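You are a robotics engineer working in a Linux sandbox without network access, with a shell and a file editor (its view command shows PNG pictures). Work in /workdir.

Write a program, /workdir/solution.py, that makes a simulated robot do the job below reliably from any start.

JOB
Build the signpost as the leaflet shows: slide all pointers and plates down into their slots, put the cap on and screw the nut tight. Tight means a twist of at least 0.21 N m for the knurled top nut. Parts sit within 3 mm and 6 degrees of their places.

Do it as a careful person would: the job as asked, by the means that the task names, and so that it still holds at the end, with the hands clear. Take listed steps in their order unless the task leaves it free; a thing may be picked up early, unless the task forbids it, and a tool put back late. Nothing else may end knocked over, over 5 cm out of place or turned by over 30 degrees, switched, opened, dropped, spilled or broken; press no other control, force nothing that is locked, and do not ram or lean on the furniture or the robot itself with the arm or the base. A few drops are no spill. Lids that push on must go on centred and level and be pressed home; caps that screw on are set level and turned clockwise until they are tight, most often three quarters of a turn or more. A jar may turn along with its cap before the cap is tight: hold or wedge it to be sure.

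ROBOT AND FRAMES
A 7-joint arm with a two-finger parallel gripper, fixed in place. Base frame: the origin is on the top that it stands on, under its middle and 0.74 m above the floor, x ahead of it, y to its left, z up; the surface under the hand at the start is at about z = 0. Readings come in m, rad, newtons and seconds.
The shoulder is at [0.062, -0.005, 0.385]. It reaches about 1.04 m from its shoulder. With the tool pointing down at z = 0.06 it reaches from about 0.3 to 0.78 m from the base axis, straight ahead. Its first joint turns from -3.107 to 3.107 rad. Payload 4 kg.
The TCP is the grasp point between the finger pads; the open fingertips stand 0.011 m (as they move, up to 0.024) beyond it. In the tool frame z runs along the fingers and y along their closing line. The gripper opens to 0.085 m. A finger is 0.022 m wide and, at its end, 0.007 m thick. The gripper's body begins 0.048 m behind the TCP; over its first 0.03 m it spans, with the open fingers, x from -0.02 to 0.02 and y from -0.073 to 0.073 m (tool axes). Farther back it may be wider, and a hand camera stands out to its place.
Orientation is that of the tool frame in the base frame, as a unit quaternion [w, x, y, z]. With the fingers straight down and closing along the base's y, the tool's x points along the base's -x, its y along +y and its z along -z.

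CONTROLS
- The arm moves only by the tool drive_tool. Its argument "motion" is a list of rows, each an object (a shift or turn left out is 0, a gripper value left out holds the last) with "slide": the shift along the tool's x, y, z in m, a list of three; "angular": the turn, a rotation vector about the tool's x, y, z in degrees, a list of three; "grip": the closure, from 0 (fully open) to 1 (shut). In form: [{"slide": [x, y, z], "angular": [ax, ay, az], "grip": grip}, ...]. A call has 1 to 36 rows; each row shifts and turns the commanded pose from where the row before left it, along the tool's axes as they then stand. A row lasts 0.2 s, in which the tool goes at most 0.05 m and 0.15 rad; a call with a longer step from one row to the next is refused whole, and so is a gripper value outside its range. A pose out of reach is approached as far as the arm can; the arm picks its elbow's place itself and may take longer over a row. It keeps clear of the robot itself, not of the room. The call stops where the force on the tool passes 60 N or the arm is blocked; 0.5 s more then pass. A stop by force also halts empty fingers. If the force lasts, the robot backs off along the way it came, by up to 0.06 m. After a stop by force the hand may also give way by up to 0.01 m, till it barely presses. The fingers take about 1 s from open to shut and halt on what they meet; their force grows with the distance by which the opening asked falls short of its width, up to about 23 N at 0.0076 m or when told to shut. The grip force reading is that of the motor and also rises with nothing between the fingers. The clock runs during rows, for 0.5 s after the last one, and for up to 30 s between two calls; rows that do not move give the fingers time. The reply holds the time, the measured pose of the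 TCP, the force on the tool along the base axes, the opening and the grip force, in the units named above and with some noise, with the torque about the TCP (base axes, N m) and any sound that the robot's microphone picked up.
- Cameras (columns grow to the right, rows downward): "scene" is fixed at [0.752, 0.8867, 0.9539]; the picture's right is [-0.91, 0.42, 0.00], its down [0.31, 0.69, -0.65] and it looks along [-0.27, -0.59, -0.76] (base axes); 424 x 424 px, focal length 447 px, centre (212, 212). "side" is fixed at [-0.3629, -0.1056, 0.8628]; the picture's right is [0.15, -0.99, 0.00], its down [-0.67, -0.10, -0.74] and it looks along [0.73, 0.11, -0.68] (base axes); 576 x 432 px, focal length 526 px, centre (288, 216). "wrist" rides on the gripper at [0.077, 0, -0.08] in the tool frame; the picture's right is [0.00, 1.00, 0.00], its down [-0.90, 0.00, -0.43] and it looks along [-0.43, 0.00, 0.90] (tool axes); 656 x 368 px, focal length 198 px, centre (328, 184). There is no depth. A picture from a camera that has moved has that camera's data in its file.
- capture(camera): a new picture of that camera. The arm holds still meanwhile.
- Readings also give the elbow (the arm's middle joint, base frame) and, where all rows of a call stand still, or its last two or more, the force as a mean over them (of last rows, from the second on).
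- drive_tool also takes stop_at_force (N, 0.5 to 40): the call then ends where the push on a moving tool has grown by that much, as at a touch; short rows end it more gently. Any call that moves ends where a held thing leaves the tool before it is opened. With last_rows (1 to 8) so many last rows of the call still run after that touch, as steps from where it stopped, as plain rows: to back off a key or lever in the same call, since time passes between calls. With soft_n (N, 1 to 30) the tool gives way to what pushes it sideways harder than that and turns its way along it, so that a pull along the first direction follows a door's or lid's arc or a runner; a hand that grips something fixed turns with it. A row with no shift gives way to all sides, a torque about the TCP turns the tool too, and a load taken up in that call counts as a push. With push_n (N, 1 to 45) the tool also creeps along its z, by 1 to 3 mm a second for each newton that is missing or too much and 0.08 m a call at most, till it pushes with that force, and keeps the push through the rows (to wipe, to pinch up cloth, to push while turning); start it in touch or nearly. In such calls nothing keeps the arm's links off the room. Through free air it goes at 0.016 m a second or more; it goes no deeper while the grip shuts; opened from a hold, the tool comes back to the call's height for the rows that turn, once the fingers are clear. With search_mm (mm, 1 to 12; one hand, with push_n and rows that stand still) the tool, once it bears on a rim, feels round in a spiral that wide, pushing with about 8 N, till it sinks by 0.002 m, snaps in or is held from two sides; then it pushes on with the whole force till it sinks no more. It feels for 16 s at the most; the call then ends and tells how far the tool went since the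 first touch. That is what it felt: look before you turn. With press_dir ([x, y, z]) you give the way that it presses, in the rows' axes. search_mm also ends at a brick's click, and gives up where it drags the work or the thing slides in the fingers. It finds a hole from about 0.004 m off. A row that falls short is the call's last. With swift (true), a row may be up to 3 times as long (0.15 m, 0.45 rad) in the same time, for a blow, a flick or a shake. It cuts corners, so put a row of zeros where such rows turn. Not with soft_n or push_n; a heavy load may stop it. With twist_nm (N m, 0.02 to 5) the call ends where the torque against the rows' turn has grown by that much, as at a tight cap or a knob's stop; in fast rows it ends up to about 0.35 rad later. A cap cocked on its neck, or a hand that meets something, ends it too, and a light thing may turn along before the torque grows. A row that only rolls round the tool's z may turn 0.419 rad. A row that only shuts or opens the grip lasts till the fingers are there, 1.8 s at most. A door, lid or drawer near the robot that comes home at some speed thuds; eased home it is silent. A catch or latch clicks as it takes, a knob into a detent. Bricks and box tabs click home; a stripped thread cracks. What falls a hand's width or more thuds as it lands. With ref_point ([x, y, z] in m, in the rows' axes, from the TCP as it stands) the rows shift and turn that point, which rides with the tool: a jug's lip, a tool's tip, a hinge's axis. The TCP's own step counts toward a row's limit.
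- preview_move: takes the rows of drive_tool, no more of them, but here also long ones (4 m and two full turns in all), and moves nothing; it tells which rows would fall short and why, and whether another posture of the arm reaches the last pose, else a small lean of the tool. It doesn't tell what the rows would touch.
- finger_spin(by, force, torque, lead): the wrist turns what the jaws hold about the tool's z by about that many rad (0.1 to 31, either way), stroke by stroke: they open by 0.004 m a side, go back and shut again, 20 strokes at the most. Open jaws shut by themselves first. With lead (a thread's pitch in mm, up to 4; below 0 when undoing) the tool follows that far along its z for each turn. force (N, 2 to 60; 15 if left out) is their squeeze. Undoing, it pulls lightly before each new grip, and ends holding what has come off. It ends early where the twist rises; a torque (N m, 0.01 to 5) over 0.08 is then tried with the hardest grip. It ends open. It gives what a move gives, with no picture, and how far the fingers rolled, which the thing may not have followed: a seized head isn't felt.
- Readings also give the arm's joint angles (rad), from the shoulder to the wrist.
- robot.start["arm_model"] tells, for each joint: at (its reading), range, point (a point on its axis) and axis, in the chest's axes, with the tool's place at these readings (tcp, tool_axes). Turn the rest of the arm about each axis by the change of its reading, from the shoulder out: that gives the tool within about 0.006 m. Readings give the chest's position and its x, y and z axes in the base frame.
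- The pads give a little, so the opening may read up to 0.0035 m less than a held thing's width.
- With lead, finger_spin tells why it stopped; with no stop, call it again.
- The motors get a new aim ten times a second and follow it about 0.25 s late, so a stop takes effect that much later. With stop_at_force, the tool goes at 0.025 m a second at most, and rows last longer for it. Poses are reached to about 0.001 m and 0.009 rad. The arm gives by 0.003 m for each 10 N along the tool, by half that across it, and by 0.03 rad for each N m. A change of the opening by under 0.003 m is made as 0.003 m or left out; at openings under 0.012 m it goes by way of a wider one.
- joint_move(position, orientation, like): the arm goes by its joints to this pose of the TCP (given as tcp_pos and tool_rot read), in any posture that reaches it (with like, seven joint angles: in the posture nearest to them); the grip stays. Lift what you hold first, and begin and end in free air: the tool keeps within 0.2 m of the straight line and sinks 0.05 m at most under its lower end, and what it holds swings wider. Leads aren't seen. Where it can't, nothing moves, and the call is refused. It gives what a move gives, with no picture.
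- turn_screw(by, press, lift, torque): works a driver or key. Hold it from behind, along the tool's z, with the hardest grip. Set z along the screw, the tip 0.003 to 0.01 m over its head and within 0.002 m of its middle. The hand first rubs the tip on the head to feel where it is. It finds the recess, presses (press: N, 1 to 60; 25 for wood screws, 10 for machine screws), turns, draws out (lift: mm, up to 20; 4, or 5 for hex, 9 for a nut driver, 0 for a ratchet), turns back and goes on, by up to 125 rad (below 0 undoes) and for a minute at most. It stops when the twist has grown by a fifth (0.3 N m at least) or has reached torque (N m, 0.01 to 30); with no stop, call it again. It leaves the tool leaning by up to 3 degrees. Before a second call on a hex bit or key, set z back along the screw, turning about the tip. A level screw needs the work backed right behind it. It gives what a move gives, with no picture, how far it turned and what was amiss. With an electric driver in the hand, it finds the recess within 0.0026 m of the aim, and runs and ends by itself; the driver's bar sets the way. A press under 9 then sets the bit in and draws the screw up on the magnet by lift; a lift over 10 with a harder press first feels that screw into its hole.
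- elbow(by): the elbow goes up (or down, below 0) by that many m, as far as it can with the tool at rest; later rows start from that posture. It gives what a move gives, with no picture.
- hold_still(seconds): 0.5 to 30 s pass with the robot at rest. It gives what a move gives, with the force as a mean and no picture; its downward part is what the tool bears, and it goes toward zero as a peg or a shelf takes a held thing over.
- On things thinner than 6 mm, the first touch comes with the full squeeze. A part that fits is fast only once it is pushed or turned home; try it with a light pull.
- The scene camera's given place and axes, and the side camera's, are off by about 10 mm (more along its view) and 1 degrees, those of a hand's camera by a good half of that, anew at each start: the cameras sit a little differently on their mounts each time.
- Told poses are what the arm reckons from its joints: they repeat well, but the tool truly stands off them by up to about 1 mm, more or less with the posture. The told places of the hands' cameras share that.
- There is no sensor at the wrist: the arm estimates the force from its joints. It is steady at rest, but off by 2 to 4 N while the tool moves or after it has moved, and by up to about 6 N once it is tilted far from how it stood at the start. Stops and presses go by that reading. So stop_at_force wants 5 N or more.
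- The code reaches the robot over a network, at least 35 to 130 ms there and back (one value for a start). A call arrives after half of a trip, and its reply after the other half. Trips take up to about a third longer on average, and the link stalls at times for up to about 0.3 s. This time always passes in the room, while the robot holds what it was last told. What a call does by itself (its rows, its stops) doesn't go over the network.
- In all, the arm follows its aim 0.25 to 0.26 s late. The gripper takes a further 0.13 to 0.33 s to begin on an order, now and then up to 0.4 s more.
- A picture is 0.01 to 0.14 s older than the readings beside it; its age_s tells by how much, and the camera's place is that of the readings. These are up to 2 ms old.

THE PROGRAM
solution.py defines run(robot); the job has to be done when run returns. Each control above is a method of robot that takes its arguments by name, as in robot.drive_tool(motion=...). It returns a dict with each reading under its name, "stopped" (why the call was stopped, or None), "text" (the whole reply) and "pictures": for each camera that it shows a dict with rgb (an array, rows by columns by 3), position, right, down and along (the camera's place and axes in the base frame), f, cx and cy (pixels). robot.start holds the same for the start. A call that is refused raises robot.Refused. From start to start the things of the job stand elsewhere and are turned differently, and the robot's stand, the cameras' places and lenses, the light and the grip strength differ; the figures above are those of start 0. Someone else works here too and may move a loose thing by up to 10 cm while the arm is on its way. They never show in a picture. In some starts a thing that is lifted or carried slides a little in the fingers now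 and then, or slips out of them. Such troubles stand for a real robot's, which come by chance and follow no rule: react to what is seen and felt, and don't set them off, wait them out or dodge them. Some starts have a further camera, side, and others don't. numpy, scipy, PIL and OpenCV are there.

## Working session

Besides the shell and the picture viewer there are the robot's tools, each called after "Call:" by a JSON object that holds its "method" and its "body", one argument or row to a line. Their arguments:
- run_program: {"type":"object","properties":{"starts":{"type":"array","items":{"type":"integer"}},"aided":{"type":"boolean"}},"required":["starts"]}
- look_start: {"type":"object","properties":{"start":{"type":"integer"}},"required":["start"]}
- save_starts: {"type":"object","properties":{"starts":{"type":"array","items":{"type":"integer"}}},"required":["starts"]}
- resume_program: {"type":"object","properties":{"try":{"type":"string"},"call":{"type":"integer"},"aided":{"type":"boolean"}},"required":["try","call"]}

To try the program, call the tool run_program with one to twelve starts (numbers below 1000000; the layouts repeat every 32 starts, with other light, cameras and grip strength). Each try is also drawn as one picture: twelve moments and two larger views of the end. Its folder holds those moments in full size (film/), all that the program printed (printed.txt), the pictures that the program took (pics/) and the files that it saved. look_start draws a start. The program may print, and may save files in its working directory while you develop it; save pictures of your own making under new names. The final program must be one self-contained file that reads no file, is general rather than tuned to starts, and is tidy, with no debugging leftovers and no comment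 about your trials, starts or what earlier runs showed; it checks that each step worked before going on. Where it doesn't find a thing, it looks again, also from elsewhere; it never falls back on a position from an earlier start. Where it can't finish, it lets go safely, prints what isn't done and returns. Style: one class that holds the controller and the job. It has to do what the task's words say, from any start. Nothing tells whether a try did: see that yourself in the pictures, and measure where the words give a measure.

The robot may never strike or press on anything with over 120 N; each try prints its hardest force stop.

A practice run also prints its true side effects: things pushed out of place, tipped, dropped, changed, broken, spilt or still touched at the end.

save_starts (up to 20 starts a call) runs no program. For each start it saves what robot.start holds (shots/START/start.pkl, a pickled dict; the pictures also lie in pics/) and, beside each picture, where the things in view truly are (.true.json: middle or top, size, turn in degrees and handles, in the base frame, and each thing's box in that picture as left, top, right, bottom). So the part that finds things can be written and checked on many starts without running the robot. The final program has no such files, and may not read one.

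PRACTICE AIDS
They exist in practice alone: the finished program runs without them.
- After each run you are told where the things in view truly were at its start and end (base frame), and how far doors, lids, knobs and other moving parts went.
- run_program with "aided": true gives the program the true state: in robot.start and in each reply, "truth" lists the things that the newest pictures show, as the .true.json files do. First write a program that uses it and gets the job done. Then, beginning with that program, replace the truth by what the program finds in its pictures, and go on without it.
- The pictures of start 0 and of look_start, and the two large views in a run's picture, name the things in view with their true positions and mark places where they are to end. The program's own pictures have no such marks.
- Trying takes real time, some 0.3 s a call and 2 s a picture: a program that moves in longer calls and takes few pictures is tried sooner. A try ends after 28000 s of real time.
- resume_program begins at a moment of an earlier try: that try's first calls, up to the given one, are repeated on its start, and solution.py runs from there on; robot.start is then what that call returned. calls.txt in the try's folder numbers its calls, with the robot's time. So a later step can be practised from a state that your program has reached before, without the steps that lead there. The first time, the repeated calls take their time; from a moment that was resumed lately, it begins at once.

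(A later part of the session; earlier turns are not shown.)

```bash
            count = int(np.ceil(max(np.linalg.norm(change[:3]) / step, np.linalg.norm(change[3:]) / 0.1, 1)))
            rows += [at @ nudge(change * (k + 1) / count) for k in range(count)]
            at = goal
        for first in range(0, len(rows), 36):
            part = rows[first:first + 36]
            steps = [step_of(inverse(a) @ b) for a, b in zip([self.aim] + part, part)]
            motion = [{'slide': s[:3].tolist(), 'angular': np.degrees(s[3:]).tolist()} for s in steps]
            stopped = self.read(self.robot.drive_tool(motion=motion, **options))['stopped']
            if stopped or np.abs(step_of(inverse(part[-1]) @ self.tool) / [1, 1, 1, 8, 8, 8]).max() > 0.006:
                self.aim = self.tool
                return stopped or 'it fell short'
            self.aim = part[-1]
        return None

    def move(self, *poses, **options):
        """Drive through free air."""
        stopped = self.drive(poses, **options)
        if stopped:
            raise Setback(f'the arm stopped: {stopped}')

    def set_fingers(self, opening):
        self.read(self.robot.drive_tool(motion=[{'grip': float(np.clip(1 - opening / 0.085, 0, 1))}]))

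    def obstacles(self, without=(), things=None):
        boxes = list(self.room)
        for name, pose in (self.things if things is None else things).items():
            if name != self.held and name not in without:
                boxes += [box(pose, *bounds) for bounds in BULK[kind_of(name)]]
        return boxes

    def own_balls(self):
        """The hand and its load as balls in the tool frame."""
        balls = hand_balls(self.opening)
        return np.vstack([balls, carried(self.in_hand[None], BALLS[kind_of(self.held)])[0]]) if self.held else balls

    def arm_gap(self, angles, boxes, balls):
        """The least gap of the arm's links to the boxes, and of the hand's balls to the arm itself."""
        tool, points, _ = forward(self.arm, angles)
        links, hand = arm_balls(points), carried(tool, balls[::3])
        own = np.linalg.norm(hand[:, :, None, :3] - links[:, None, :9, :3], axis=3)
        own = (own - hand[:, :, None, 3] - links[:, None, :9, 3]).min((1, 2))
        return np.min([gaps(links[:, :10], boxes + ROBOT_STAND), gaps(links[:, 10:], boxes + ROBOT_STAND),
                       gaps(links[:, 6:], [ROBOT_COLUMN]), own], 0)

    @staticmethod
    def hand_gap(poses, boxes, balls):
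        return gaps(carried(poses, balls), boxes + ROBOT_STAND + [ROBOT_COLUMN])

    def posture_costs(self, chains):
        """For chains of tool poses that are driven in one posture: all postures' joint angles, and their costs."""
        count, length = chains.shape[:2]
        angles, costs = [], []
        for swivel, flip in product((0, 0.35, -0.35, 0.7, -0.7), (1, -1)):
            chain = postures(self.arm, chains.reshape(-1, 4, 4), np.full(count * length, swivel), flip)
            chain = chain.reshape(count, length, 7)
            jump = np.abs(np.diff(chain, axis=1, prepend=chain[:, :1])).max((1, 2))
            angles.append(chain)
            costs.append(np.where(jump < 1.2, strain(self.arm, chain).max(1), np.inf) + abs(swivel) + (flip < 0))
        return np.stack(angles, 1), np.stack(costs, 1)

    def reach_costs(self, chains, costs):
        """The costs of the chains with that of their best posture, not yet minding what the arm may meet."""
        costs = np.array(costs, float)
        open_ = np.isfinite(costs)
        if open_.any():
            costs[open_] += self.posture_costs(chains[open_])[1].min(1)
        return costs

    def choose(self, chains, costs, boxes, balls, travel_cost=0.1):
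        """The cheapest chain of tool poses that the arm can follow: its index and first joint angles, or None."""
        indices = np.flatnonzero(np.isfinite(costs))
        if not len(indices):
            return None
        angles, extra = self.posture_costs(chains[indices])
        total = extra + np.asarray(costs)[indices, None] + travel_cost * np.abs(angles[:, :, 0] - self.angles).max(2)
        order = np.argsort(total, axis=None)[:min(np.isfinite(total).sum(), 1200)]
        for first in range(0, len(order), 40):
            index, posture = np.unravel_index(order[first:first + 40], total.shape)
            exact, miss = settle(self.arm, chains[indices[index]].reshape(-1, 4, 4), angles[index, posture].reshape(-1, 7))
            fine = (miss < 5e-4) & np.isfinite(strain(self.arm, exact)) & (self.arm_gap(exact, boxes, balls) > 0.008)
            for k in np.flatnonzero(fine.reshape(len(index), -1).all(1)):
                return indices[index[k]], exact[k * chains.shape[1]]
        return None

    def route(self, goal):
        """Joint angles to pass, from where the arm is to the goal, that keep it and its load clear of everything."""
        boxes, balls = self.obstacles(), self.own_balls()
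        ends = np.array([self.angles, goal])

        def gap_at(angles):
            tool = forward(self.arm, angles)[0]
            return tool[:, :3, 3], np.minimum(self.hand_gap(tool, boxes, balls), self.arm_gap(angles, boxes, balls))
        end_places, end_gaps = gap_at(ends)

        def free(a, b):
            count = int(np.abs((b - a) * [3, 3, 2, 2, 1.2, 1.2, 0.6]).sum() / 0.08) + 2
            places, gap = gap_at(np.linspace(a, b, count))
            needed = end_gaps - 0.003 + 0.1 * np.linalg.norm(places[:, None] - end_places, axis=2)
            return (gap >= np.minimum(needed.min(1), 0.025)).all()

        def raised(angles, height):
            pose = forward(self.arm, angles)[0][0]
            outward = np.linalg.norm(pose[:2, 3]) - np.clip(np.linalg.norm(pose[:2, 3]), 0.4, 0.55)
            pose[:3, 3] += height * (UP - 1.5 * outward * unit(pose[:3, 3] * [1, 1, 0]))
            return np.clip(settle(self.arm, pose, angles, 5)[0][0], *(self.arm.limits + [0.05, -0.05]).T)

        if free(*ends):
            return [goal]
        first, last = ([end] + [r for r in (raised(end, h) for h in (0.06, 0.12, 0.2, 0.3)) if free(end, r)]
                       for end in ends)
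        for _, i, j in sorted((i + j, i, j) for i in range(len(first)) for j in range(len(last)))[1:]:
            if free(first[i], last[j]):
                return [first[i]][:i] + [last[j]][:j] + [goal]
        for attempt in range(150):
            via = (first[-1] + last[-1]) / 2 + self.chance.normal(size=7) * (0.15 + attempt * 0.006)
            if np.isfinite(strain(self.arm, via)) and free(first[-1], via) and free(via, last[-1]):
                return [first[-1], via, last[-1], goal]
        return None

    def travel(self, pose, corners):
        """Bring the tool to the pose, by way of these joint angles."""
        stops = [self.angles]
        for corner in corners:
            count = int(np.abs((corner - stops[-1]) * [1, 1, 1, 1, 0.7, 0.7, 0.4]).max() / 0.9) + 1
            stops += list(np.linspace(stops[-1], corner, count + 1)[1:])
        for k, angles in enumerate(stops[1:], 2):
            target = pose if k == len(stops) else forward(self.arm, angles)[0][0]
            x, y, z, w = Rotation.from_matrix(target[:3, :3]).as_quat().tolist()
            try:
                reply = self.robot.joint_move(position=target[:3, 3].tolist(), orientation=[w, x, y, z],
                                              like=angles.tolist())
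            except self.robot.Refused:
                return False
            self.read(reply)
            self.aim = self.tool if reply['stopped'] else target
            if reply['stopped']:
                raise Setback(f'the arm stopped: {reply["stopped"]}')
        return True

    def go_to_best(self, chains, costs, travel_cost=0.1):
        """Travel to the start of the cheapest of these chains that the arm can get to and follow. Gives its index."""
        costs = np.array(costs, float)
        for _ in range(6):
            choice = self.choose(chains, costs, self.obstacles(), self.own_balls(), travel_cost)
            if choice is None:
                break
            index, goal = choice
            corners = self.route(goal)
            if corners and self.travel(chains[index, 0], corners):
                return index
            costs[index] = np.inf
        raise Setback('no clear way for the arm')

    def go_to_free(self, poses, costs):
        clear = self.hand_gap(poses, self.obstacles(), self.own_balls()) > 0.025
        return self.go_to_best(poses[:, None], np.where(clear, costs, np.inf), 0.3)
E
cat > src/f_look.py <<'E'

    # ------------------------------------------------------------ looking

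    def look(self):
        """A picture of the hand's camera."""
        view = make_view(self.robot.capture(camera='wrist')['pictures']['wrist'])
        if self.mount is None:
            self.mount = inverse(self.tool) @ view.told
        view.tool = view.told @ inverse(self.mount)
        view.pose = view.told @ self.lens
        paint(view.clear, view, [apply(view.tool, part) for part in finger_outlines(self.opening)], 0)
        view.clear = cv2.erode(view.clear, np.ones((5, 5)) if self.post is not None else np.ones((25, 25)))
        return view

    def look_at(self, target, distance, dislike=None):
        """A picture of the target from about that distance. dislike gives a cost for each place of the camera."""
        eyes, costs = [], []
        for side, slant, stretch in product(range(0, 360, 20), (12, 25, 38, 50, 62), (1, 1.3, 1.7)):
            eyes.append(shift(*target) @ turn('z', side) @ turn('y', slant) @ shift(z=distance * stretch))
            costs.append(slant / 40 + 3 * (stretch - 1))
        eyes = np.array(eyes)
        costs = costs + (dislike(eyes[:, :3, 3]) if dislike else np.zeros(len(eyes)))
        rolls = np.array([turn('x', 180) @ turn('z', roll) @ turn('x', -17) for roll in range(30, 360, 60)])
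        poses = (eyes[:, None] @ rolls @ inverse(self.mount)).reshape(-1, 4, 4)
        self.go_to_free(poses, np.repeat(costs, len(rolls)) + np.arccos(-poses[:, 2, 2].clip(-1, 1)))
        return self.look()

    def look_closely(self, name, pose, earlier=()):
        """A picture that shows the thing's face unhidden, from another side than the earlier pictures."""
        shape, (length, _), _, rests = KINDS[kind_of(name)]
        middle, marks = apply(pose, rests[0].middle), apply(pose, shape.core[::3])
        face = {'pointer': pose[:3, 1], 'plate': pose[:3, 0]}.get(kind_of(name), UP)
        screens = [(POST, self.post), (ROBOT, np.eye(4))]
        screens += [(KINDS[kind_of(n)][0], p) for n, p in self.things.items() if n != name and n in STEPS]

        def dislike(eyes):
            ways = unit(eyes - middle)
            hidden = [np.any([blocked(s, p, eye, marks, 0.99) for s, p in screens], 0).mean() for eye in eyes]
            same = sum(np.maximum(0, 1 - np.linalg.norm(ways - unit(v.pose[:3, 3] - middle), axis=1) / 0.9)
                       for v in earlier)
            return 6 * np.array(hidden) + 4 * np.maximum(0, 0.55 - np.abs(ways @ face)) + 4 * same
        return self.look_at(middle, 0.17 + 0.35 * length, dislike)

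    def find_post(self):
        """Find the post, tell its front by the slots, and learn on it how the hand's camera truly sits."""
        views = [make_view(self.robot.capture(camera='scene')['pictures']['scene']), self.look()]
        roll = -np.sign(self.angles[6] + 1e-3) * np.radians(100)
        for _ in range(3):
            for place, votes in post_sites(views):
                if votes > 0.4 or (len(views) == 4 and votes > 0.05):
                    try:
                        return self.inspect_post(place)
                    except Setback:
                        self.room = [TABLE]
            angles = np.r_[self.angles[:6], np.clip(self.angles[6] + roll, -2.8, 2.8)]
            self.travel(forward(self.arm, angles)[0][0], [angles])
            views.append(self.look())
        raise Setback('the post was not found')

    def over_post(self, place, height, degrees):
        """Take the upright hand over a place, with its camera on the side of one of these bearings."""
        poses = np.array([shift(*place[:2], height) @ turn('z', d) @ shift(x) @ turn('x', 180)
                          for x in (-0.02, 0.01) for d in degrees])
        self.go_to_free(poses, np.repeat([0, 0.5], len(degrees)))
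        return self.look()

    def inspect_post(self, place):
        self.room = [TABLE, box(shift(*place), (-70, -70, 0), (70, 70, 255))]
        views = [self.over_post(place, 0.34, range(0, 360, 20))]
        post, match = post_in(views[0], shift(*place), 0.045, range(0, 360, 5))
        if match < 0.3:
            raise Setback('no post here')
        bearing = heading(self.aim)
        for offset in sorted((90, 180, 270), reverse=bool(self.angles[6] > 0)):
            try:
                views.append(self.over_post(post[:2, 3], 0.305, bearing + offset + np.array([0, 10, -10])))
            except Setback:
                continue
        views.append(self.over_post(post[:2, 3], 0.42, heading(self.aim) + np.array([0, 15, -15])))
        lens, post, match = calibrate(views, post)
        if match < 0.35:
            raise Setback('no post here')
        self.lens, self.post = lens, post
        wall = box(post, (-2000, 1000 * BENCH[1] - 10, 0), (2000, 1000, 2000))
        self.room = [TABLE, wall] + [box(post, *bounds) for bounds in BULK['post']]
        return views

    def table_only(self, views, but=None):
        """The views with all blanked out that is known not to be the thing asked for, or a base of it."""
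        views = without(without(views, ROBOT, np.eye(4)), POST, self.post)
        if but == 'leaflet':
            return views
        views = without(views, BENCH_TOP, self.post, outside=True)
        for name, pose in self.things.items():
            if name not in (but, self.held) and (kind_of(name) not in ('rack', 'stand') or kind_of(but) == 'rack'):
                views = without(views, KINDS[kind_of(name)][0], pose)
        return views

    def search(self, name, views):
        """The thing's pose in these views and its likeness there. Its last place and its neighbours give hints."""
        hints = [self.things[name] @ shift(*KINDS[kind_of(name)][3][0].middle)] if name in self.things else []
        if name in ('plate stand', 'house name plate') and not hints and 'snowflake plate' in self.things:
            apart = 0.045 if name == 'plate stand' else 0.09
            hints = [self.things['snowflake plate'] @ shift(0.005, side * apart) for side in (1, -1)]
        across = 90 * (kind_of(name) in ('plate', 'stand'))
        hints = [shift(*hint[:2, 3]) @ turn('z', heading(hint) + across) for hint in hints]
        return find(self.table_only(views, name), name, self.post, self.chance, hints)

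    def survey(self, views, names):
        """Look over both halves of the table, and note where these things are."""
        views = list(views)
        for side in sorted((-1, 1), key=lambda s: np.linalg.norm(apply(self.post, [s, 0, 0]) - self.tool[:3, 3])):
            try:
                views.append(self.look_at(apply(self.post, [0.3 * side, self.chance.uniform(-0.12, 0.02), 0]), 0.42))
            except Setback:
                continue
        for name in names:
            score, pose = self.search(name, views)
            if score > 0.25:
                self.things[name] = pose
            else:
                self.things.pop(name, None)
        return views

    def locate(self, name):
        """Measure a part's pose from close by, and look for it if it is not where it was."""
        for _ in range(4):
            if name in self.things:
                before = self.things[name]
                views = [self.look_closely(name, before)]
                views.append(self.look_closely(name, before, views))
                score, pose = self.search(name, views)
                if score > 0.35:
                    if kind_of(name) == 'pointer' and abs(pose[2, 2]) > 0.7:
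                        pose = pose @ turn('x', 180 * (pose[2, 2] < 0))
                    elif kind_of(name) == 'pointer':
                        pose = pose @ turn('x', 180 * (reads_upright(self.table_only(views, name), name, pose) < 0))
                    self.things[name] = pose
                    middle = KINDS[kind_of(name)][3][0].middle
                    if np.linalg.norm(apply(pose, middle) - apply(before, middle)) < 0.05:
                        return views
                    continue
            self.survey([], [name])
        raise Setback(f'the {name} was not found')

    def gauge(self):
        """Measure how the held part sits between the fingers. Gives the picture."""
        kind, view = kind_of(self.held), self.look()
        self.check_grip()
        shape = FINE.get(kind, KINDS[kind][0])
        pads = view.tool @ shift(z=0.006)
        own = inverse(pads) @ view.tool @ self.in_hand
        sigma = np.array([0.004, 0.0007, 0.004, 0.01, 0.1, 0.01])

        def score(pose, poses):
            return contrast([view], shape, colour_of(self.held), pose, poses) + edge_match(view, shape, pose, poses)
        starts = [np.zeros(6)] + [climb(score, pads, own, sigma * wide, self.chance) for wide in (0.5, 1.5)]
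        fits = [fit(shape, pads @ own, [view], sigma / 2, (3, 2, 1.5, 1.2), about=pads @ nudge(start) if 0 else pads,
                    start=start) for start in starts]
        scores = [score(pose, pose[None])[0] - 0.05 * (k > 0) for k, pose in enumerate(fits)]
        self.in_hand = inverse(view.tool) @ fits[np.argmax(scores)]
        return view

    def sight_post(self, view, guess):
        """Where this picture shows the post. The arm's own small errors make that differ with its posture."""
        screens = [(KINDS[kind_of(self.held)][0], view.tool @ self.in_hand)]
        screens += [(KINDS[kind_of(name)][0], self.things[name]) for name in self.done]
        return fit(POST, guess, [view], np.array([0.0006, 0.0006, 0, 0, 0, 0]), (2.5, 1.5, 1.2),
                   pair=lambda *given: sharp_edges(*given, screens))

    def height_in_slot(self, name):
        """How far above its seat a look shows the part, or None if it isn't on the post."""
        shape, seat = KINDS[kind_of(name)][0], self.post @ seat_of(name)
        view = self.look_closely(name, seat)
        heights = np.arange(-0.002, rise_of(name), 0.001)
        poses = np.array([shift(z=h) @ seat for h in heights])
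        scores = (contrast([view], shape, colour_of(name), seat, poses)
                  + edge_match(view, shape, seat, poses, [(POST, self.post)]))
        return heights[scores.argmax()] if scores.max() > 0.5 else None
E
cat > src/g_job.py <<'E'

    # ------------------------------------------------------------ planning

    def pick_costs(self, name, pose, boxes):
        """For each hold on the part at this pose: the tool's poses before, at and after the grasp, and a cost."""
        kind = kind_of(name)
        holds = HOLDS[kind]
        at = pose @ holds.tipped @ holds.grip
        tips = np.array([(x, y, 1) for x in (-0.011, 0.011) for y in (-0.5, 0.5)])
        tips = tips * np.c_[np.ones(len(at)), holds.width + 0.01, fingertip(holds.width)][:, None]
        lift = np.maximum(0, 0.0005 - at[:, 2, 3] - (tips @ at[:, 2, :3, None])[..., 0].min(1))
        at[:, 2, 3] += lift
        costs = np.where(lift <= holds.spare + 0.001, holds.cost + 80 * lift, np.inf)
        if pose[2, 2] < 0.95 or apply(pose, [[0, 0, 0], [0.18, 0, 0]])[:, 2].min() > 0.036:
            costs[holds.tipped[:, 2, 2] < 1] = np.inf
        itself = [box(pose, *bounds) for bounds in BULK[kind]]
        others = [b for b in boxes if b is not TABLE]
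        for gape in np.unique(holds.gape):
            rows = np.flatnonzero((holds.gape == gape) & np.isfinite(costs))
            if len(rows):
                balls, shut = hand_balls(gape), hand_balls(holds.width[rows[0]])
                gap = np.min([self.hand_gap(at[rows] @ shift(z=-back), others, balls) for back in (0, 0.025, BACK)]
                             + [self.hand_gap(shift(z=up) @ at[rows], others, shut) for up in (0, LIFT)]
                             + [gaps(carried(at[rows], balls[PAD_BALLS:]), [TABLE] + itself) + 0.001,
                                gaps(carried(at[rows], balls[:PAD_BALLS]), [TABLE] + itself) + 0.006], 0)
                costs[rows] += np.where(gap > 0.002, 3 * np.maximum(0, 1 - gap / 0.012) ** 2, np.inf)
        return np.stack([at @ shift(z=-BACK), at, shift(z=LIFT) @ at], 1), costs

    def sight_cost(self, kind, grip):
        """How badly the hand's camera sees, in this grip, the T that has to go into the slot."""
        if kind in ('cap', 'nut'):
            return 0
        camera = grip @ self.mount
        ends = apply(inverse(camera), [(0.004 + 0.005 * (kind == 'plate'), 0, UNDERSIDE[kind] * s) for s in (1, -1)])
        angles = np.degrees(np.arctan2(ends[:, 1], ends[:, 2]))
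        if angles.min() < -38 or angles.max() > (6 if kind == 'pointer' else 28):
            return np.inf
        return (abs(camera[0, 3]) / camera[2, 3] + max(0, 3 - np.ptp(angles)) / 2
                + (max(0, grip[0, 3] - 0.04) / 0.03) ** 1.5)

    def ways_in(self, name, grips, gape):
        """Chains of tool poses that take the part down the post in these grips: the chains, their costs,
        the grip and the seat of each, and how far above that seat the hand lets go."""
        kind, rise = kind_of(name), rise_of(name)
        turns = {'cap': range(0, 360, 90), 'nut': range(0, 360, 30)}.get(kind, [0])
        shorts = [s for s in (0, 0.012, 0.025, 0.05, 0.075, 0.1, 0.125) if s == 0 or s < rise - 0.04]
        ways = list(product(range(len(grips)), [seat_of(name) @ turn('z', t) for t in turns], shorts))
        chains = np.array([[shift(z=h) @ self.post @ seat @ grips[k] for h in (rise + HOVER, rise, short, short)]
                           for k, seat, short in ways])
        chains[:, 3] = chains[:, 3] @ shift(z=-BACK)
        boxes, balls = self.obstacles([name]), hand_balls(gape)
        gap = np.min([self.hand_gap(chains[:, k], boxes, balls[PAD_BALLS:]) for k in range(4)]
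                     + [self.hand_gap(chains[:, 2], boxes, balls[:PAD_BALLS]) + 0.003], 0)
        sight = [self.sight_cost(kind, grip) for grip in grips]
        costs = np.array([sight[k] + 15 * short + 0.3 * (short > 0) for k, _, short in ways])
        return chains, np.where(gap > 0.004, costs + np.maximum(0, 1 - gap / 0.012), np.inf), ways

    def working_costs(self, name):
        """For each hold: what it costs to fit the part to the post in it."""
        holds = HOLDS[kind_of(name)]
        rows = np.flatnonzero(holds.fits)
        chains, costs, ways = self.ways_in(name, holds.grip[rows], holds.gape[rows[0]])
        costs, owners = self.reach_costs(chains, costs), np.array([way[0] for way in ways])
        boxes, balls = self.obstacles([name]), hand_balls(holds.gape[rows[0]])
        best = np.full(len(holds.fits), np.inf)
        for k, row in enumerate(rows):
            choice = self.choose(chains, np.where(owners == k, costs, np.inf), boxes, balls, 0)
            if choice:
                best[row] = costs[choice[0]]
        return best

    def stance_costs(self, name):
        """For each hold: what it costs to set the part down from it."""
        kind = kind_of(name)
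        holds = HOLDS[kind]
        costs = []
        for k, stance in enumerate(STANCES[kind]):
            gap = np.zeros(len(holds.gape))
            for gape in np.unique(holds.gape):
                rows = holds.gape == gape
                gap[rows] = gaps(carried(stance @ holds.grip[rows], hand_balls(gape)), [TABLE])
            slant = np.arccos(-(stance @ holds.grip)[:, 2, 2].clip(-1, 1))
            costs.append(np.where((gap > 0.001) & (slant < 1.65), 2 * k + 0.3 * slant, np.inf))
        return np.min(costs, 0)

    def with_sign(self, names):
        """The things as they will stand once these parts are on the post."""
        return {**self.things, **{name: self.post @ seat_of(name) for name in names}}

    def in_the_way(self, name):
        """A loose part that this one would land on or shut in, or None."""
        after = self.with_sign([name])
        fall = [box(shift(z=up) @ after[name], *bounds) for up in (0, 0.05) for bounds in BULK[kind_of(name)]]
        for other in STEPS:
            if other != name and other not in self.done and other in self.things:
                gap = gaps(carried(self.things[other][None], BALLS[kind_of(other)]), fall)[0]
                if gap < 0.012 or (gap < FAR and self.can_pick(other, self.things) > self.can_pick(other, after)):
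                    return other
        return None

    def can_pick(self, name, things):
        boxes = self.obstacles([name], things)
        chains, costs = self.pick_costs(name, self.things[name], boxes)
        costs += self.stance_costs(name)
        return self.choose(chains, np.where(costs < 4, costs, np.inf), boxes, hand_balls(0.05), 0) is not None

    def parking_costs(self, name, working):
        """Ways to set the held part down where it can be taken up well: chains of tool poses, costs and its poses."""
        kind, grip = kind_of(name), inverse(self.in_hand)
        holds = HOLDS[kind]
        earlier = list(STEPS)[:list(STEPS).index(name)]
        now, later = self.obstacles(), self.obstacles(things=self.with_sign(earlier))
        others = [b for b in now + later if b is not TABLE]
        spots = apply(self.post, np.insert(grid_of((BENCH[0] - 0.12, 0.05), (BENCH[1] - 0.12, 0.05)), 2, 0, axis=1))
        spots = spots[np.abs(np.linalg.norm(spots, axis=1) - 0.52) < 0.24]
        balls = hand_balls(holds.gape[self.hold])
        stance = next(s for s in STANCES[kind] + STANCES[kind][:1]
                      if gaps(carried((s @ grip)[None], balls), [TABLE])[0] > -0.002 and (s @ grip)[2, 2] < 0.15 or 0)
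        poses = np.array([shift(*spot) @ turn('z', t) @ stance for spot in spots for t in range(0, 360, 30)])
        room = self.hand_gap(poses, others, BALLS[kind])
        poses, room = poses[room > 0.025], room[room > 0.025]
        at = poses @ grip
        chains = np.stack([shift(z=LIFT) @ at, at, at @ shift(z=-BACK)], 1)
        gap = np.min([self.hand_gap(chains[:, k], [b for b in now if b is not TABLE], balls) for k in range(3)], 0)
        costs = np.where(gap > 0.012, 2 * (1 - room / FAR) + np.linalg.norm(at[:, :3, 3] - self.tool[:3, 3], axis=1), np.inf)
        again = np.full(len(poses), 8.0)
        for row in np.argsort(working + holds.cost)[:min(12, np.isfinite(working).sum())]:
            at, opened = poses @ holds.grip[row], hand_balls(holds.gape[row])
            if gaps(carried(at[:1], opened[PAD_BALLS:]), [TABLE])[0] > 0.004:
                clear = self.hand_gap(at, others, opened) > 0.015
                again = np.minimum(again, self.reach_costs(np.stack([at @ shift(z=-BACK), at], 1),
                                                           np.where(clear, working[row] + costs * 0, np.inf)))
        return chains, costs + again, poses

    # ------------------------------------------------------------ handling

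    def check_grip(self):
        """Make sure that the part is still between the fingers."""
        name, width = self.held, HOLDS[kind_of(self.held)].width[self.hold]
        if not 0.5 * width < self.opening < width + 0.004 or self.opening < width - 0.006:
            self.held = None
            raise Setback(f'the {name} is not in the hand')

    def pick(self, name, views, extra):
        """Grasp and lift the part, in the best hold by its own cost and the extra one."""
        kind = kind_of(name)
        holds, shape = HOLDS[kind], KINDS[kind][0]
        chains, costs = self.pick_costs(name, self.things[name], self.obstacles([name]))
        choice = self.choose(chains, costs + extra, self.obstacles(), hand_balls(0.05))
        if choice is None:
            raise Setback(f'no hold on the {name} is in reach')
        self.set_fingers(holds.gape[choice[0]])
        hold = self.go_to_best(chains, np.where(holds.gape == holds.gape[choice[0]], costs + extra, np.inf))
        last = self.table_only([self.look()], name)
        pose = polish(self.table_only(views, name) + last, name, self.things[name])[1]
        if best_views(last, shape, pose, 1) and likeness(last, shape, colour_of(name), pose) < 0.15:
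            raise Setback(f'the {name} has been moved')
        self.things[name] = pose
        before, at, lifted = self.pick_costs(name, pose, self.obstacles([name]))[0][hold]
        self.move(before)
        stopped = self.drive([at], step=0.005, stop_at_force=8)
        if stopped and np.linalg.norm(self.tool[:3, 3] - at[:3, 3]) > 0.003:
            self.drive([before])
            raise Setback(f'the hand met something on its way to the {name}')
        self.set_fingers(0)
        self.held, self.hold = name, hold
        self.in_hand = inverse(self.tool) @ pose @ holds.tipped[hold]
        self.in_hand = self.squared(self.in_hand, inverse(holds.grip[hold]))
        try:
            self.check_grip()
        except Setback:
            self.set_fingers(holds.gape[hold])
            self.drive([before])
            raise
        self.move(lifted, step=0.008, stop_at_force=15)
        self.gauge()

    @staticmethod
    def squared(in_hand, nominal):
        """The pose in the hand once the pads have centred the part and turned it parallel to themselves."""
        step = step_of(in_hand @ inverse(nominal))
        return nudge(step * [1, 0, 1, 0, 1, 0]) @ nominal

    def let_go(self, pose):
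        """Open the hand on a part that now rests at this pose, and draw back from it."""
        name = self.held
        self.set_fingers(HOLDS[kind_of(name)].gape[self.hold])
        self.things[name], self.held = pose, None
        self.move(self.aim @ shift(z=-BACK), step=0.01)

    def park(self, working):
        """Set the held part down on a free spot of the table."""
        name = self.held
        chains, costs, poses = self.parking_costs(name, working)
        pose = poses[self.go_to_best(chains, costs, 0.3)]
        self.gauge()
        at = pose @ inverse(self.in_hand)
        self.move(shift(z=0.02) @ at)
        self.move(shift(z=0.005) @ at, step=0.004, stop_at_force=8)
        self.drive([shift(z=-0.0025) @ at], step=0.001, stop_at_force=5)
        self.check_grip()
        self.let_go(pose)

    def fetch(self, name):
        """Take the part in a hold that suits the post, setting it down to grasp it anew where that is needed."""
        for _ in range(4):
            working = self.working_costs(name)
            if self.held is None:
                views = self.locate(name)
                self.pick(name, views, np.minimum(working, REGRASP + self.stance_costs(name)))
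            if working[self.hold] < REGRASP + 3:
                return
            self.park(working)
        raise Setback(f'no good hold on the {name}')

    def clear_away(self, name):
        """Move a part to a spot where it will not be in the way."""
        views = self.locate(name)
        self.pick(name, views, self.stance_costs(name))
        self.park(self.working_costs(name))

    def feel_in(self, seat, depth):
        """Lower the held part by small steps, steered by eye and pressing only lightly, until it has gone in by
        that depth. Gives the post as last seen, or None if the part stays on the rim."""
        kind, post = kind_of(self.held), self.post
        mouth = shift(z=rise_of(self.held)) @ seat
        foot = shift(z=UNDERSIDE[kind])
        press = np.clip(0.085e-3 / max(abs(inverse(self.in_hand)[0, 3]), 0.01), 0.0012, 0.0017)
        lowest, stuck = np.inf, 0
        while stuck < 7:
            view = self.look()
            self.check_grip()
            post = self.sight_post(view, post)
            goal = post @ mouth @ foot
            error = step_of(inverse(goal) @ view.tool @ self.in_hand @ foot)
            if error[2] < -depth:
                return post
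            stuck = 0 if error[2] < lowest - 0.0004 else stuck + 1
            lowest = min(lowest, error[2])
            change = -error * (1 if error[2] > 0.008 else 0.5)
            change[2] = view.tool[2, 3] - self.aim[2, 3] - max(press, 0.7 * (error[2] - 0.002))
            aim = goal @ nudge(change) @ inverse(goal) @ self.aim
            ring = [shift(*0.0002 * (stuck + 1) * np.array([np.cos(a), np.sin(a)])) @ aim
                    for a in np.arange(8) * np.pi / 3] if stuck > 1 else []
            self.move(*ring, aim, step=0.005)
        return None

    def fit_in(self, name):
        """Take the held part to the post and slide it down into its place."""
        kind = kind_of(name)
        chains, costs, ways = self.ways_in(name, [inverse(self.in_hand)], HOLDS[kind].gape[self.hold])
        _, seat, short = ways[self.go_to_best(chains, costs)]
        depth = {'cap': rise_of(name) - 0.004, 'nut': 0.002}.get(kind, 0.004)
        for _ in range(4):
            self.gauge()
            self.move(shift(z=rise_of(name) + HOVER) @ self.post @ seat @ inverse(self.in_hand))
            post = self.feel_in(seat, depth)
            if post is not None:
                break
            self.move(shift(z=HOVER) @ self.aim, step=0.01)
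        else:
            raise Setback(f'the {name} would not go in')
        left = (self.aim @ self.in_hand)[2, 3] - seat[2, 3] - short
        self.drive([shift(z=0.001 - left) @ self.aim], step=0.005, stop_at_force=7)
        self.let_go(self.post @ seat)

    def build(self, name):
        """One part of the leaflet's steps."""
        while self.held is None and (other := self.in_the_way(name)):
            self.clear_away(other)
        self.fetch(name)
        self.fit_in(name)
        height = self.height_in_slot(name)
        if height is None or height > 0.002:
            raise Setback(f'the {name} is not in its place: {height}')
        self.done.append(name)
E
python - <<'E'
s=open('/workdir/src/e_ctrl.py').read()
s=s.replace("Setback = RuntimeError  ","""BACK = 0.05                     # the hand's straight way to a part and away from it
LIFT = 0.045                    # a part's straight way up from the table
HOVER = 0.03                    # and down to the post
REGRASP = 4                     # what setting a part down to grasp it anew counts among the costs

Setback = RuntimeError  """)
open('/workdir/src/e_ctrl.py','w').write(s)
s=open('/workdir/src/c_vision.py').read()
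s=s.replace('''def make_view(picture, opening=None):
    """A picture with its camera. The opening is given for the hand's camera, whose fingers are masked."""''','''def make_view(picture):
    """A picture with its camera, and a mask of the pixels that count."""''').replace("opening=opening, tool=None","tool=None")
open('/workdir/src/c_vision.py','w').write(s)
s=open('/workdir/dev/lib.py').read()
s=s.replace("v=make_view(p,p['reply'].get('width',.085));","v=make_view(p); v.opening=p['reply'].get('width',.085);")
open('/workdir/dev/lib.py','w').write(s)
E
cat > dev/plan1.py <<'E'
exec(open('/workdir/dev/lib.py').read())
def world(s):
    L=load(s)
    if L['post'] is None: return None,None
    b=SignpostBuilder(Fake(L['start'])); P=b.post=L['post']; b.mount=L['mount']
    b.room=[TABLE,box(P,(-2000,430,0),(2000,1000,2000))]+[box(P,*bd) for bd in BULK['post']]
    for n,t in L['truth'].items():
        if n in STEPS:
            Q=truth_pose(t)
            if t['tilt']>45: Q=Q@turn('x',90); Q[2,3]=max(Q[2,3],.005)
            b.things[n]=Q
    b.things['leaflet']=truth_pose(L['truth']['leaflet'])@shift(z=-.1325)
    b.things['plate stand']=truth_pose(L['truth']['plate stand'])@shift(z=-.013)
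    R={tuple(np.round(t['centre'],1)):t for p in L['views'] for t in p['truth'] or [] if t['name']=='pointer stand'}
    for n,t in zip(('first rack','second rack'),R.values()): b.things[n]=truth_pose(t)@shift(z=-.014)
    return L,b
def hs(kind,h):
    H=HOLDS[kind]; g=H.grip[h]; z=-g[:3,2]
    return '(x%.0f l%.0f%s%s%s)'%(g[0,3]*1000,np.degrees(np.arctan2(z[0],np.hypot(z[1],z[2]))),'' if H.fits[h] else '*',' edge' if kind=='pointer' and H.width[h]>.01 else '',' tip' if H.tipped[h,2,2]<1 else '')
def sim_pick(b,n,extra):
    ch,c=b.pick_costs(n,b.things[n],b.obstacles([n])); k=b.choose(ch,c+extra,b.obstacles(),hand_balls(.05))
    if k is None: raise Setback('NOHOLD '+n)
    b.held,b.hold,b.in_hand=n,k[0],inverse(HOLDS[kind_of(n)].grip[k[0]]); b.angles=k[1]; b.tool=ch[k[0],2]; b.opening=HOLDS[kind_of(n)].width[k[0]]
    return hs(kind_of(n),k[0])
def sim_park(b,w):
    ch,c,ps=b.parking_costs(b.held,w); k=b.choose(ch,c,b.obstacles(),b.own_balls(),.3)
    if k is None: raise Setback('NOPARK '+b.held)
    b.things[b.held]=ps[k[0]]; b.held=None; b.angles=k[1]
    return 'park%.0f'%c[k[0]]
if __name__=='__main__':
  for s in eval(sys.argv[1]):
    L,b=world(s)
    if b is None: continue
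    out=[]; t0=time.time()
    for n in STEPS:
        o=n[:3]+':'
        try:
            for _ in range(5):
                x=b.in_the_way(n)
                if not x: break
                o+='[clear '+x[:5]+sim_pick(b,x,b.stance_costs(x))+sim_park(b,b.working_costs(x))+']'
            for _ in range(4):
                w=b.working_costs(n)
                o+=sim_pick(b,n,np.minimum(w,REGRASP+b.stance_costs(n)))
                if w[b.hold]<REGRASP+3: break
                o+=sim_park(b,w)
            else: raise Setback('NOGOOD')
            ch,c,ways=b.ways_in(n,[inverse(b.in_hand)],HOLDS[kind_of(n)].gape[b.hold]); k=b.choose(ch,c,b.obstacles(),b.own_balls())
            if k is None: raise Setback('NOWAYIN')
            o+='%.0f'%(ways[k[0]][2]*1000)
        except (Setback,StopIteration) as e: o+=' !!'+repr(e)
        b.held=None; b.things[n]=b.post@seat_of(n); b.done.append(n); out.append(o)
    print(s,'%.0fs'%(time.time()-t0),' '.join(out),flush=True)
E
export OMP_NUM_THREADS=1 OPENBLAS_NUM_THREADS=1; python dev/plan1.py "range(4)"
```

```text
0 18s gre:[clear blue (x32 l-0*)park0](x42 l-0)75 bro:[clear pink (x90 l-0)park1](x42 l-10)75 red:(x42 l30)0 pin:(x32 l20)12 blu:(x42 l10)0 yel:(x42 l-0)0 sno:(x15 l50)0 hou:(x15 l30)0 pos:(x0 l0)0 knu:(x0 l-0)0
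1 18s gre:(x55 l-20)100 bro:[clear snowf(x10 l-0)park0][clear house(x10 l-0)park0](x42 l10)75 red:(x42 l10)25 pin:(x42 l10)25 blu:(x32 l20)0 yel:(x42 l-0)0 sno:(x15 l30)50 hou:(x15 l30)0 pos:(x0 l-0)0 knu:(x0 l-0)0
2 15s gre:[clear blue (x90 l-0*)park1](x42 l-0)75 bro:(x42 l10)75 red:(x55 l-20)50 pin:(x55 l40)75 blu:(x42 l10)0 yel:(x42 l10)0 sno:(x15 l30)50 hou:(x15 l30)0 pos:(x-0 l-0)0 knu:(x0 l0)0
3 25s gre:[clear knurl(x0 l0)park0](x42 l40)0 bro:[clear pink (x72 l10*)park1] !!RuntimeError('NOHOLD brown pointer') red:(x42 l10)25 pin:(x42 l30)0 blu:(x42 l-0)0 yel:(x115 l-0* edge)park1(x160 l60*)park0(x42 l10)0 sno:(x15 l-10)100 hou:(x15 l-20)25 pos:(x0 l-0)0 knu:(x0 l0)0<string>:1411: RuntimeWarning: invalid value encountered in multiply
```

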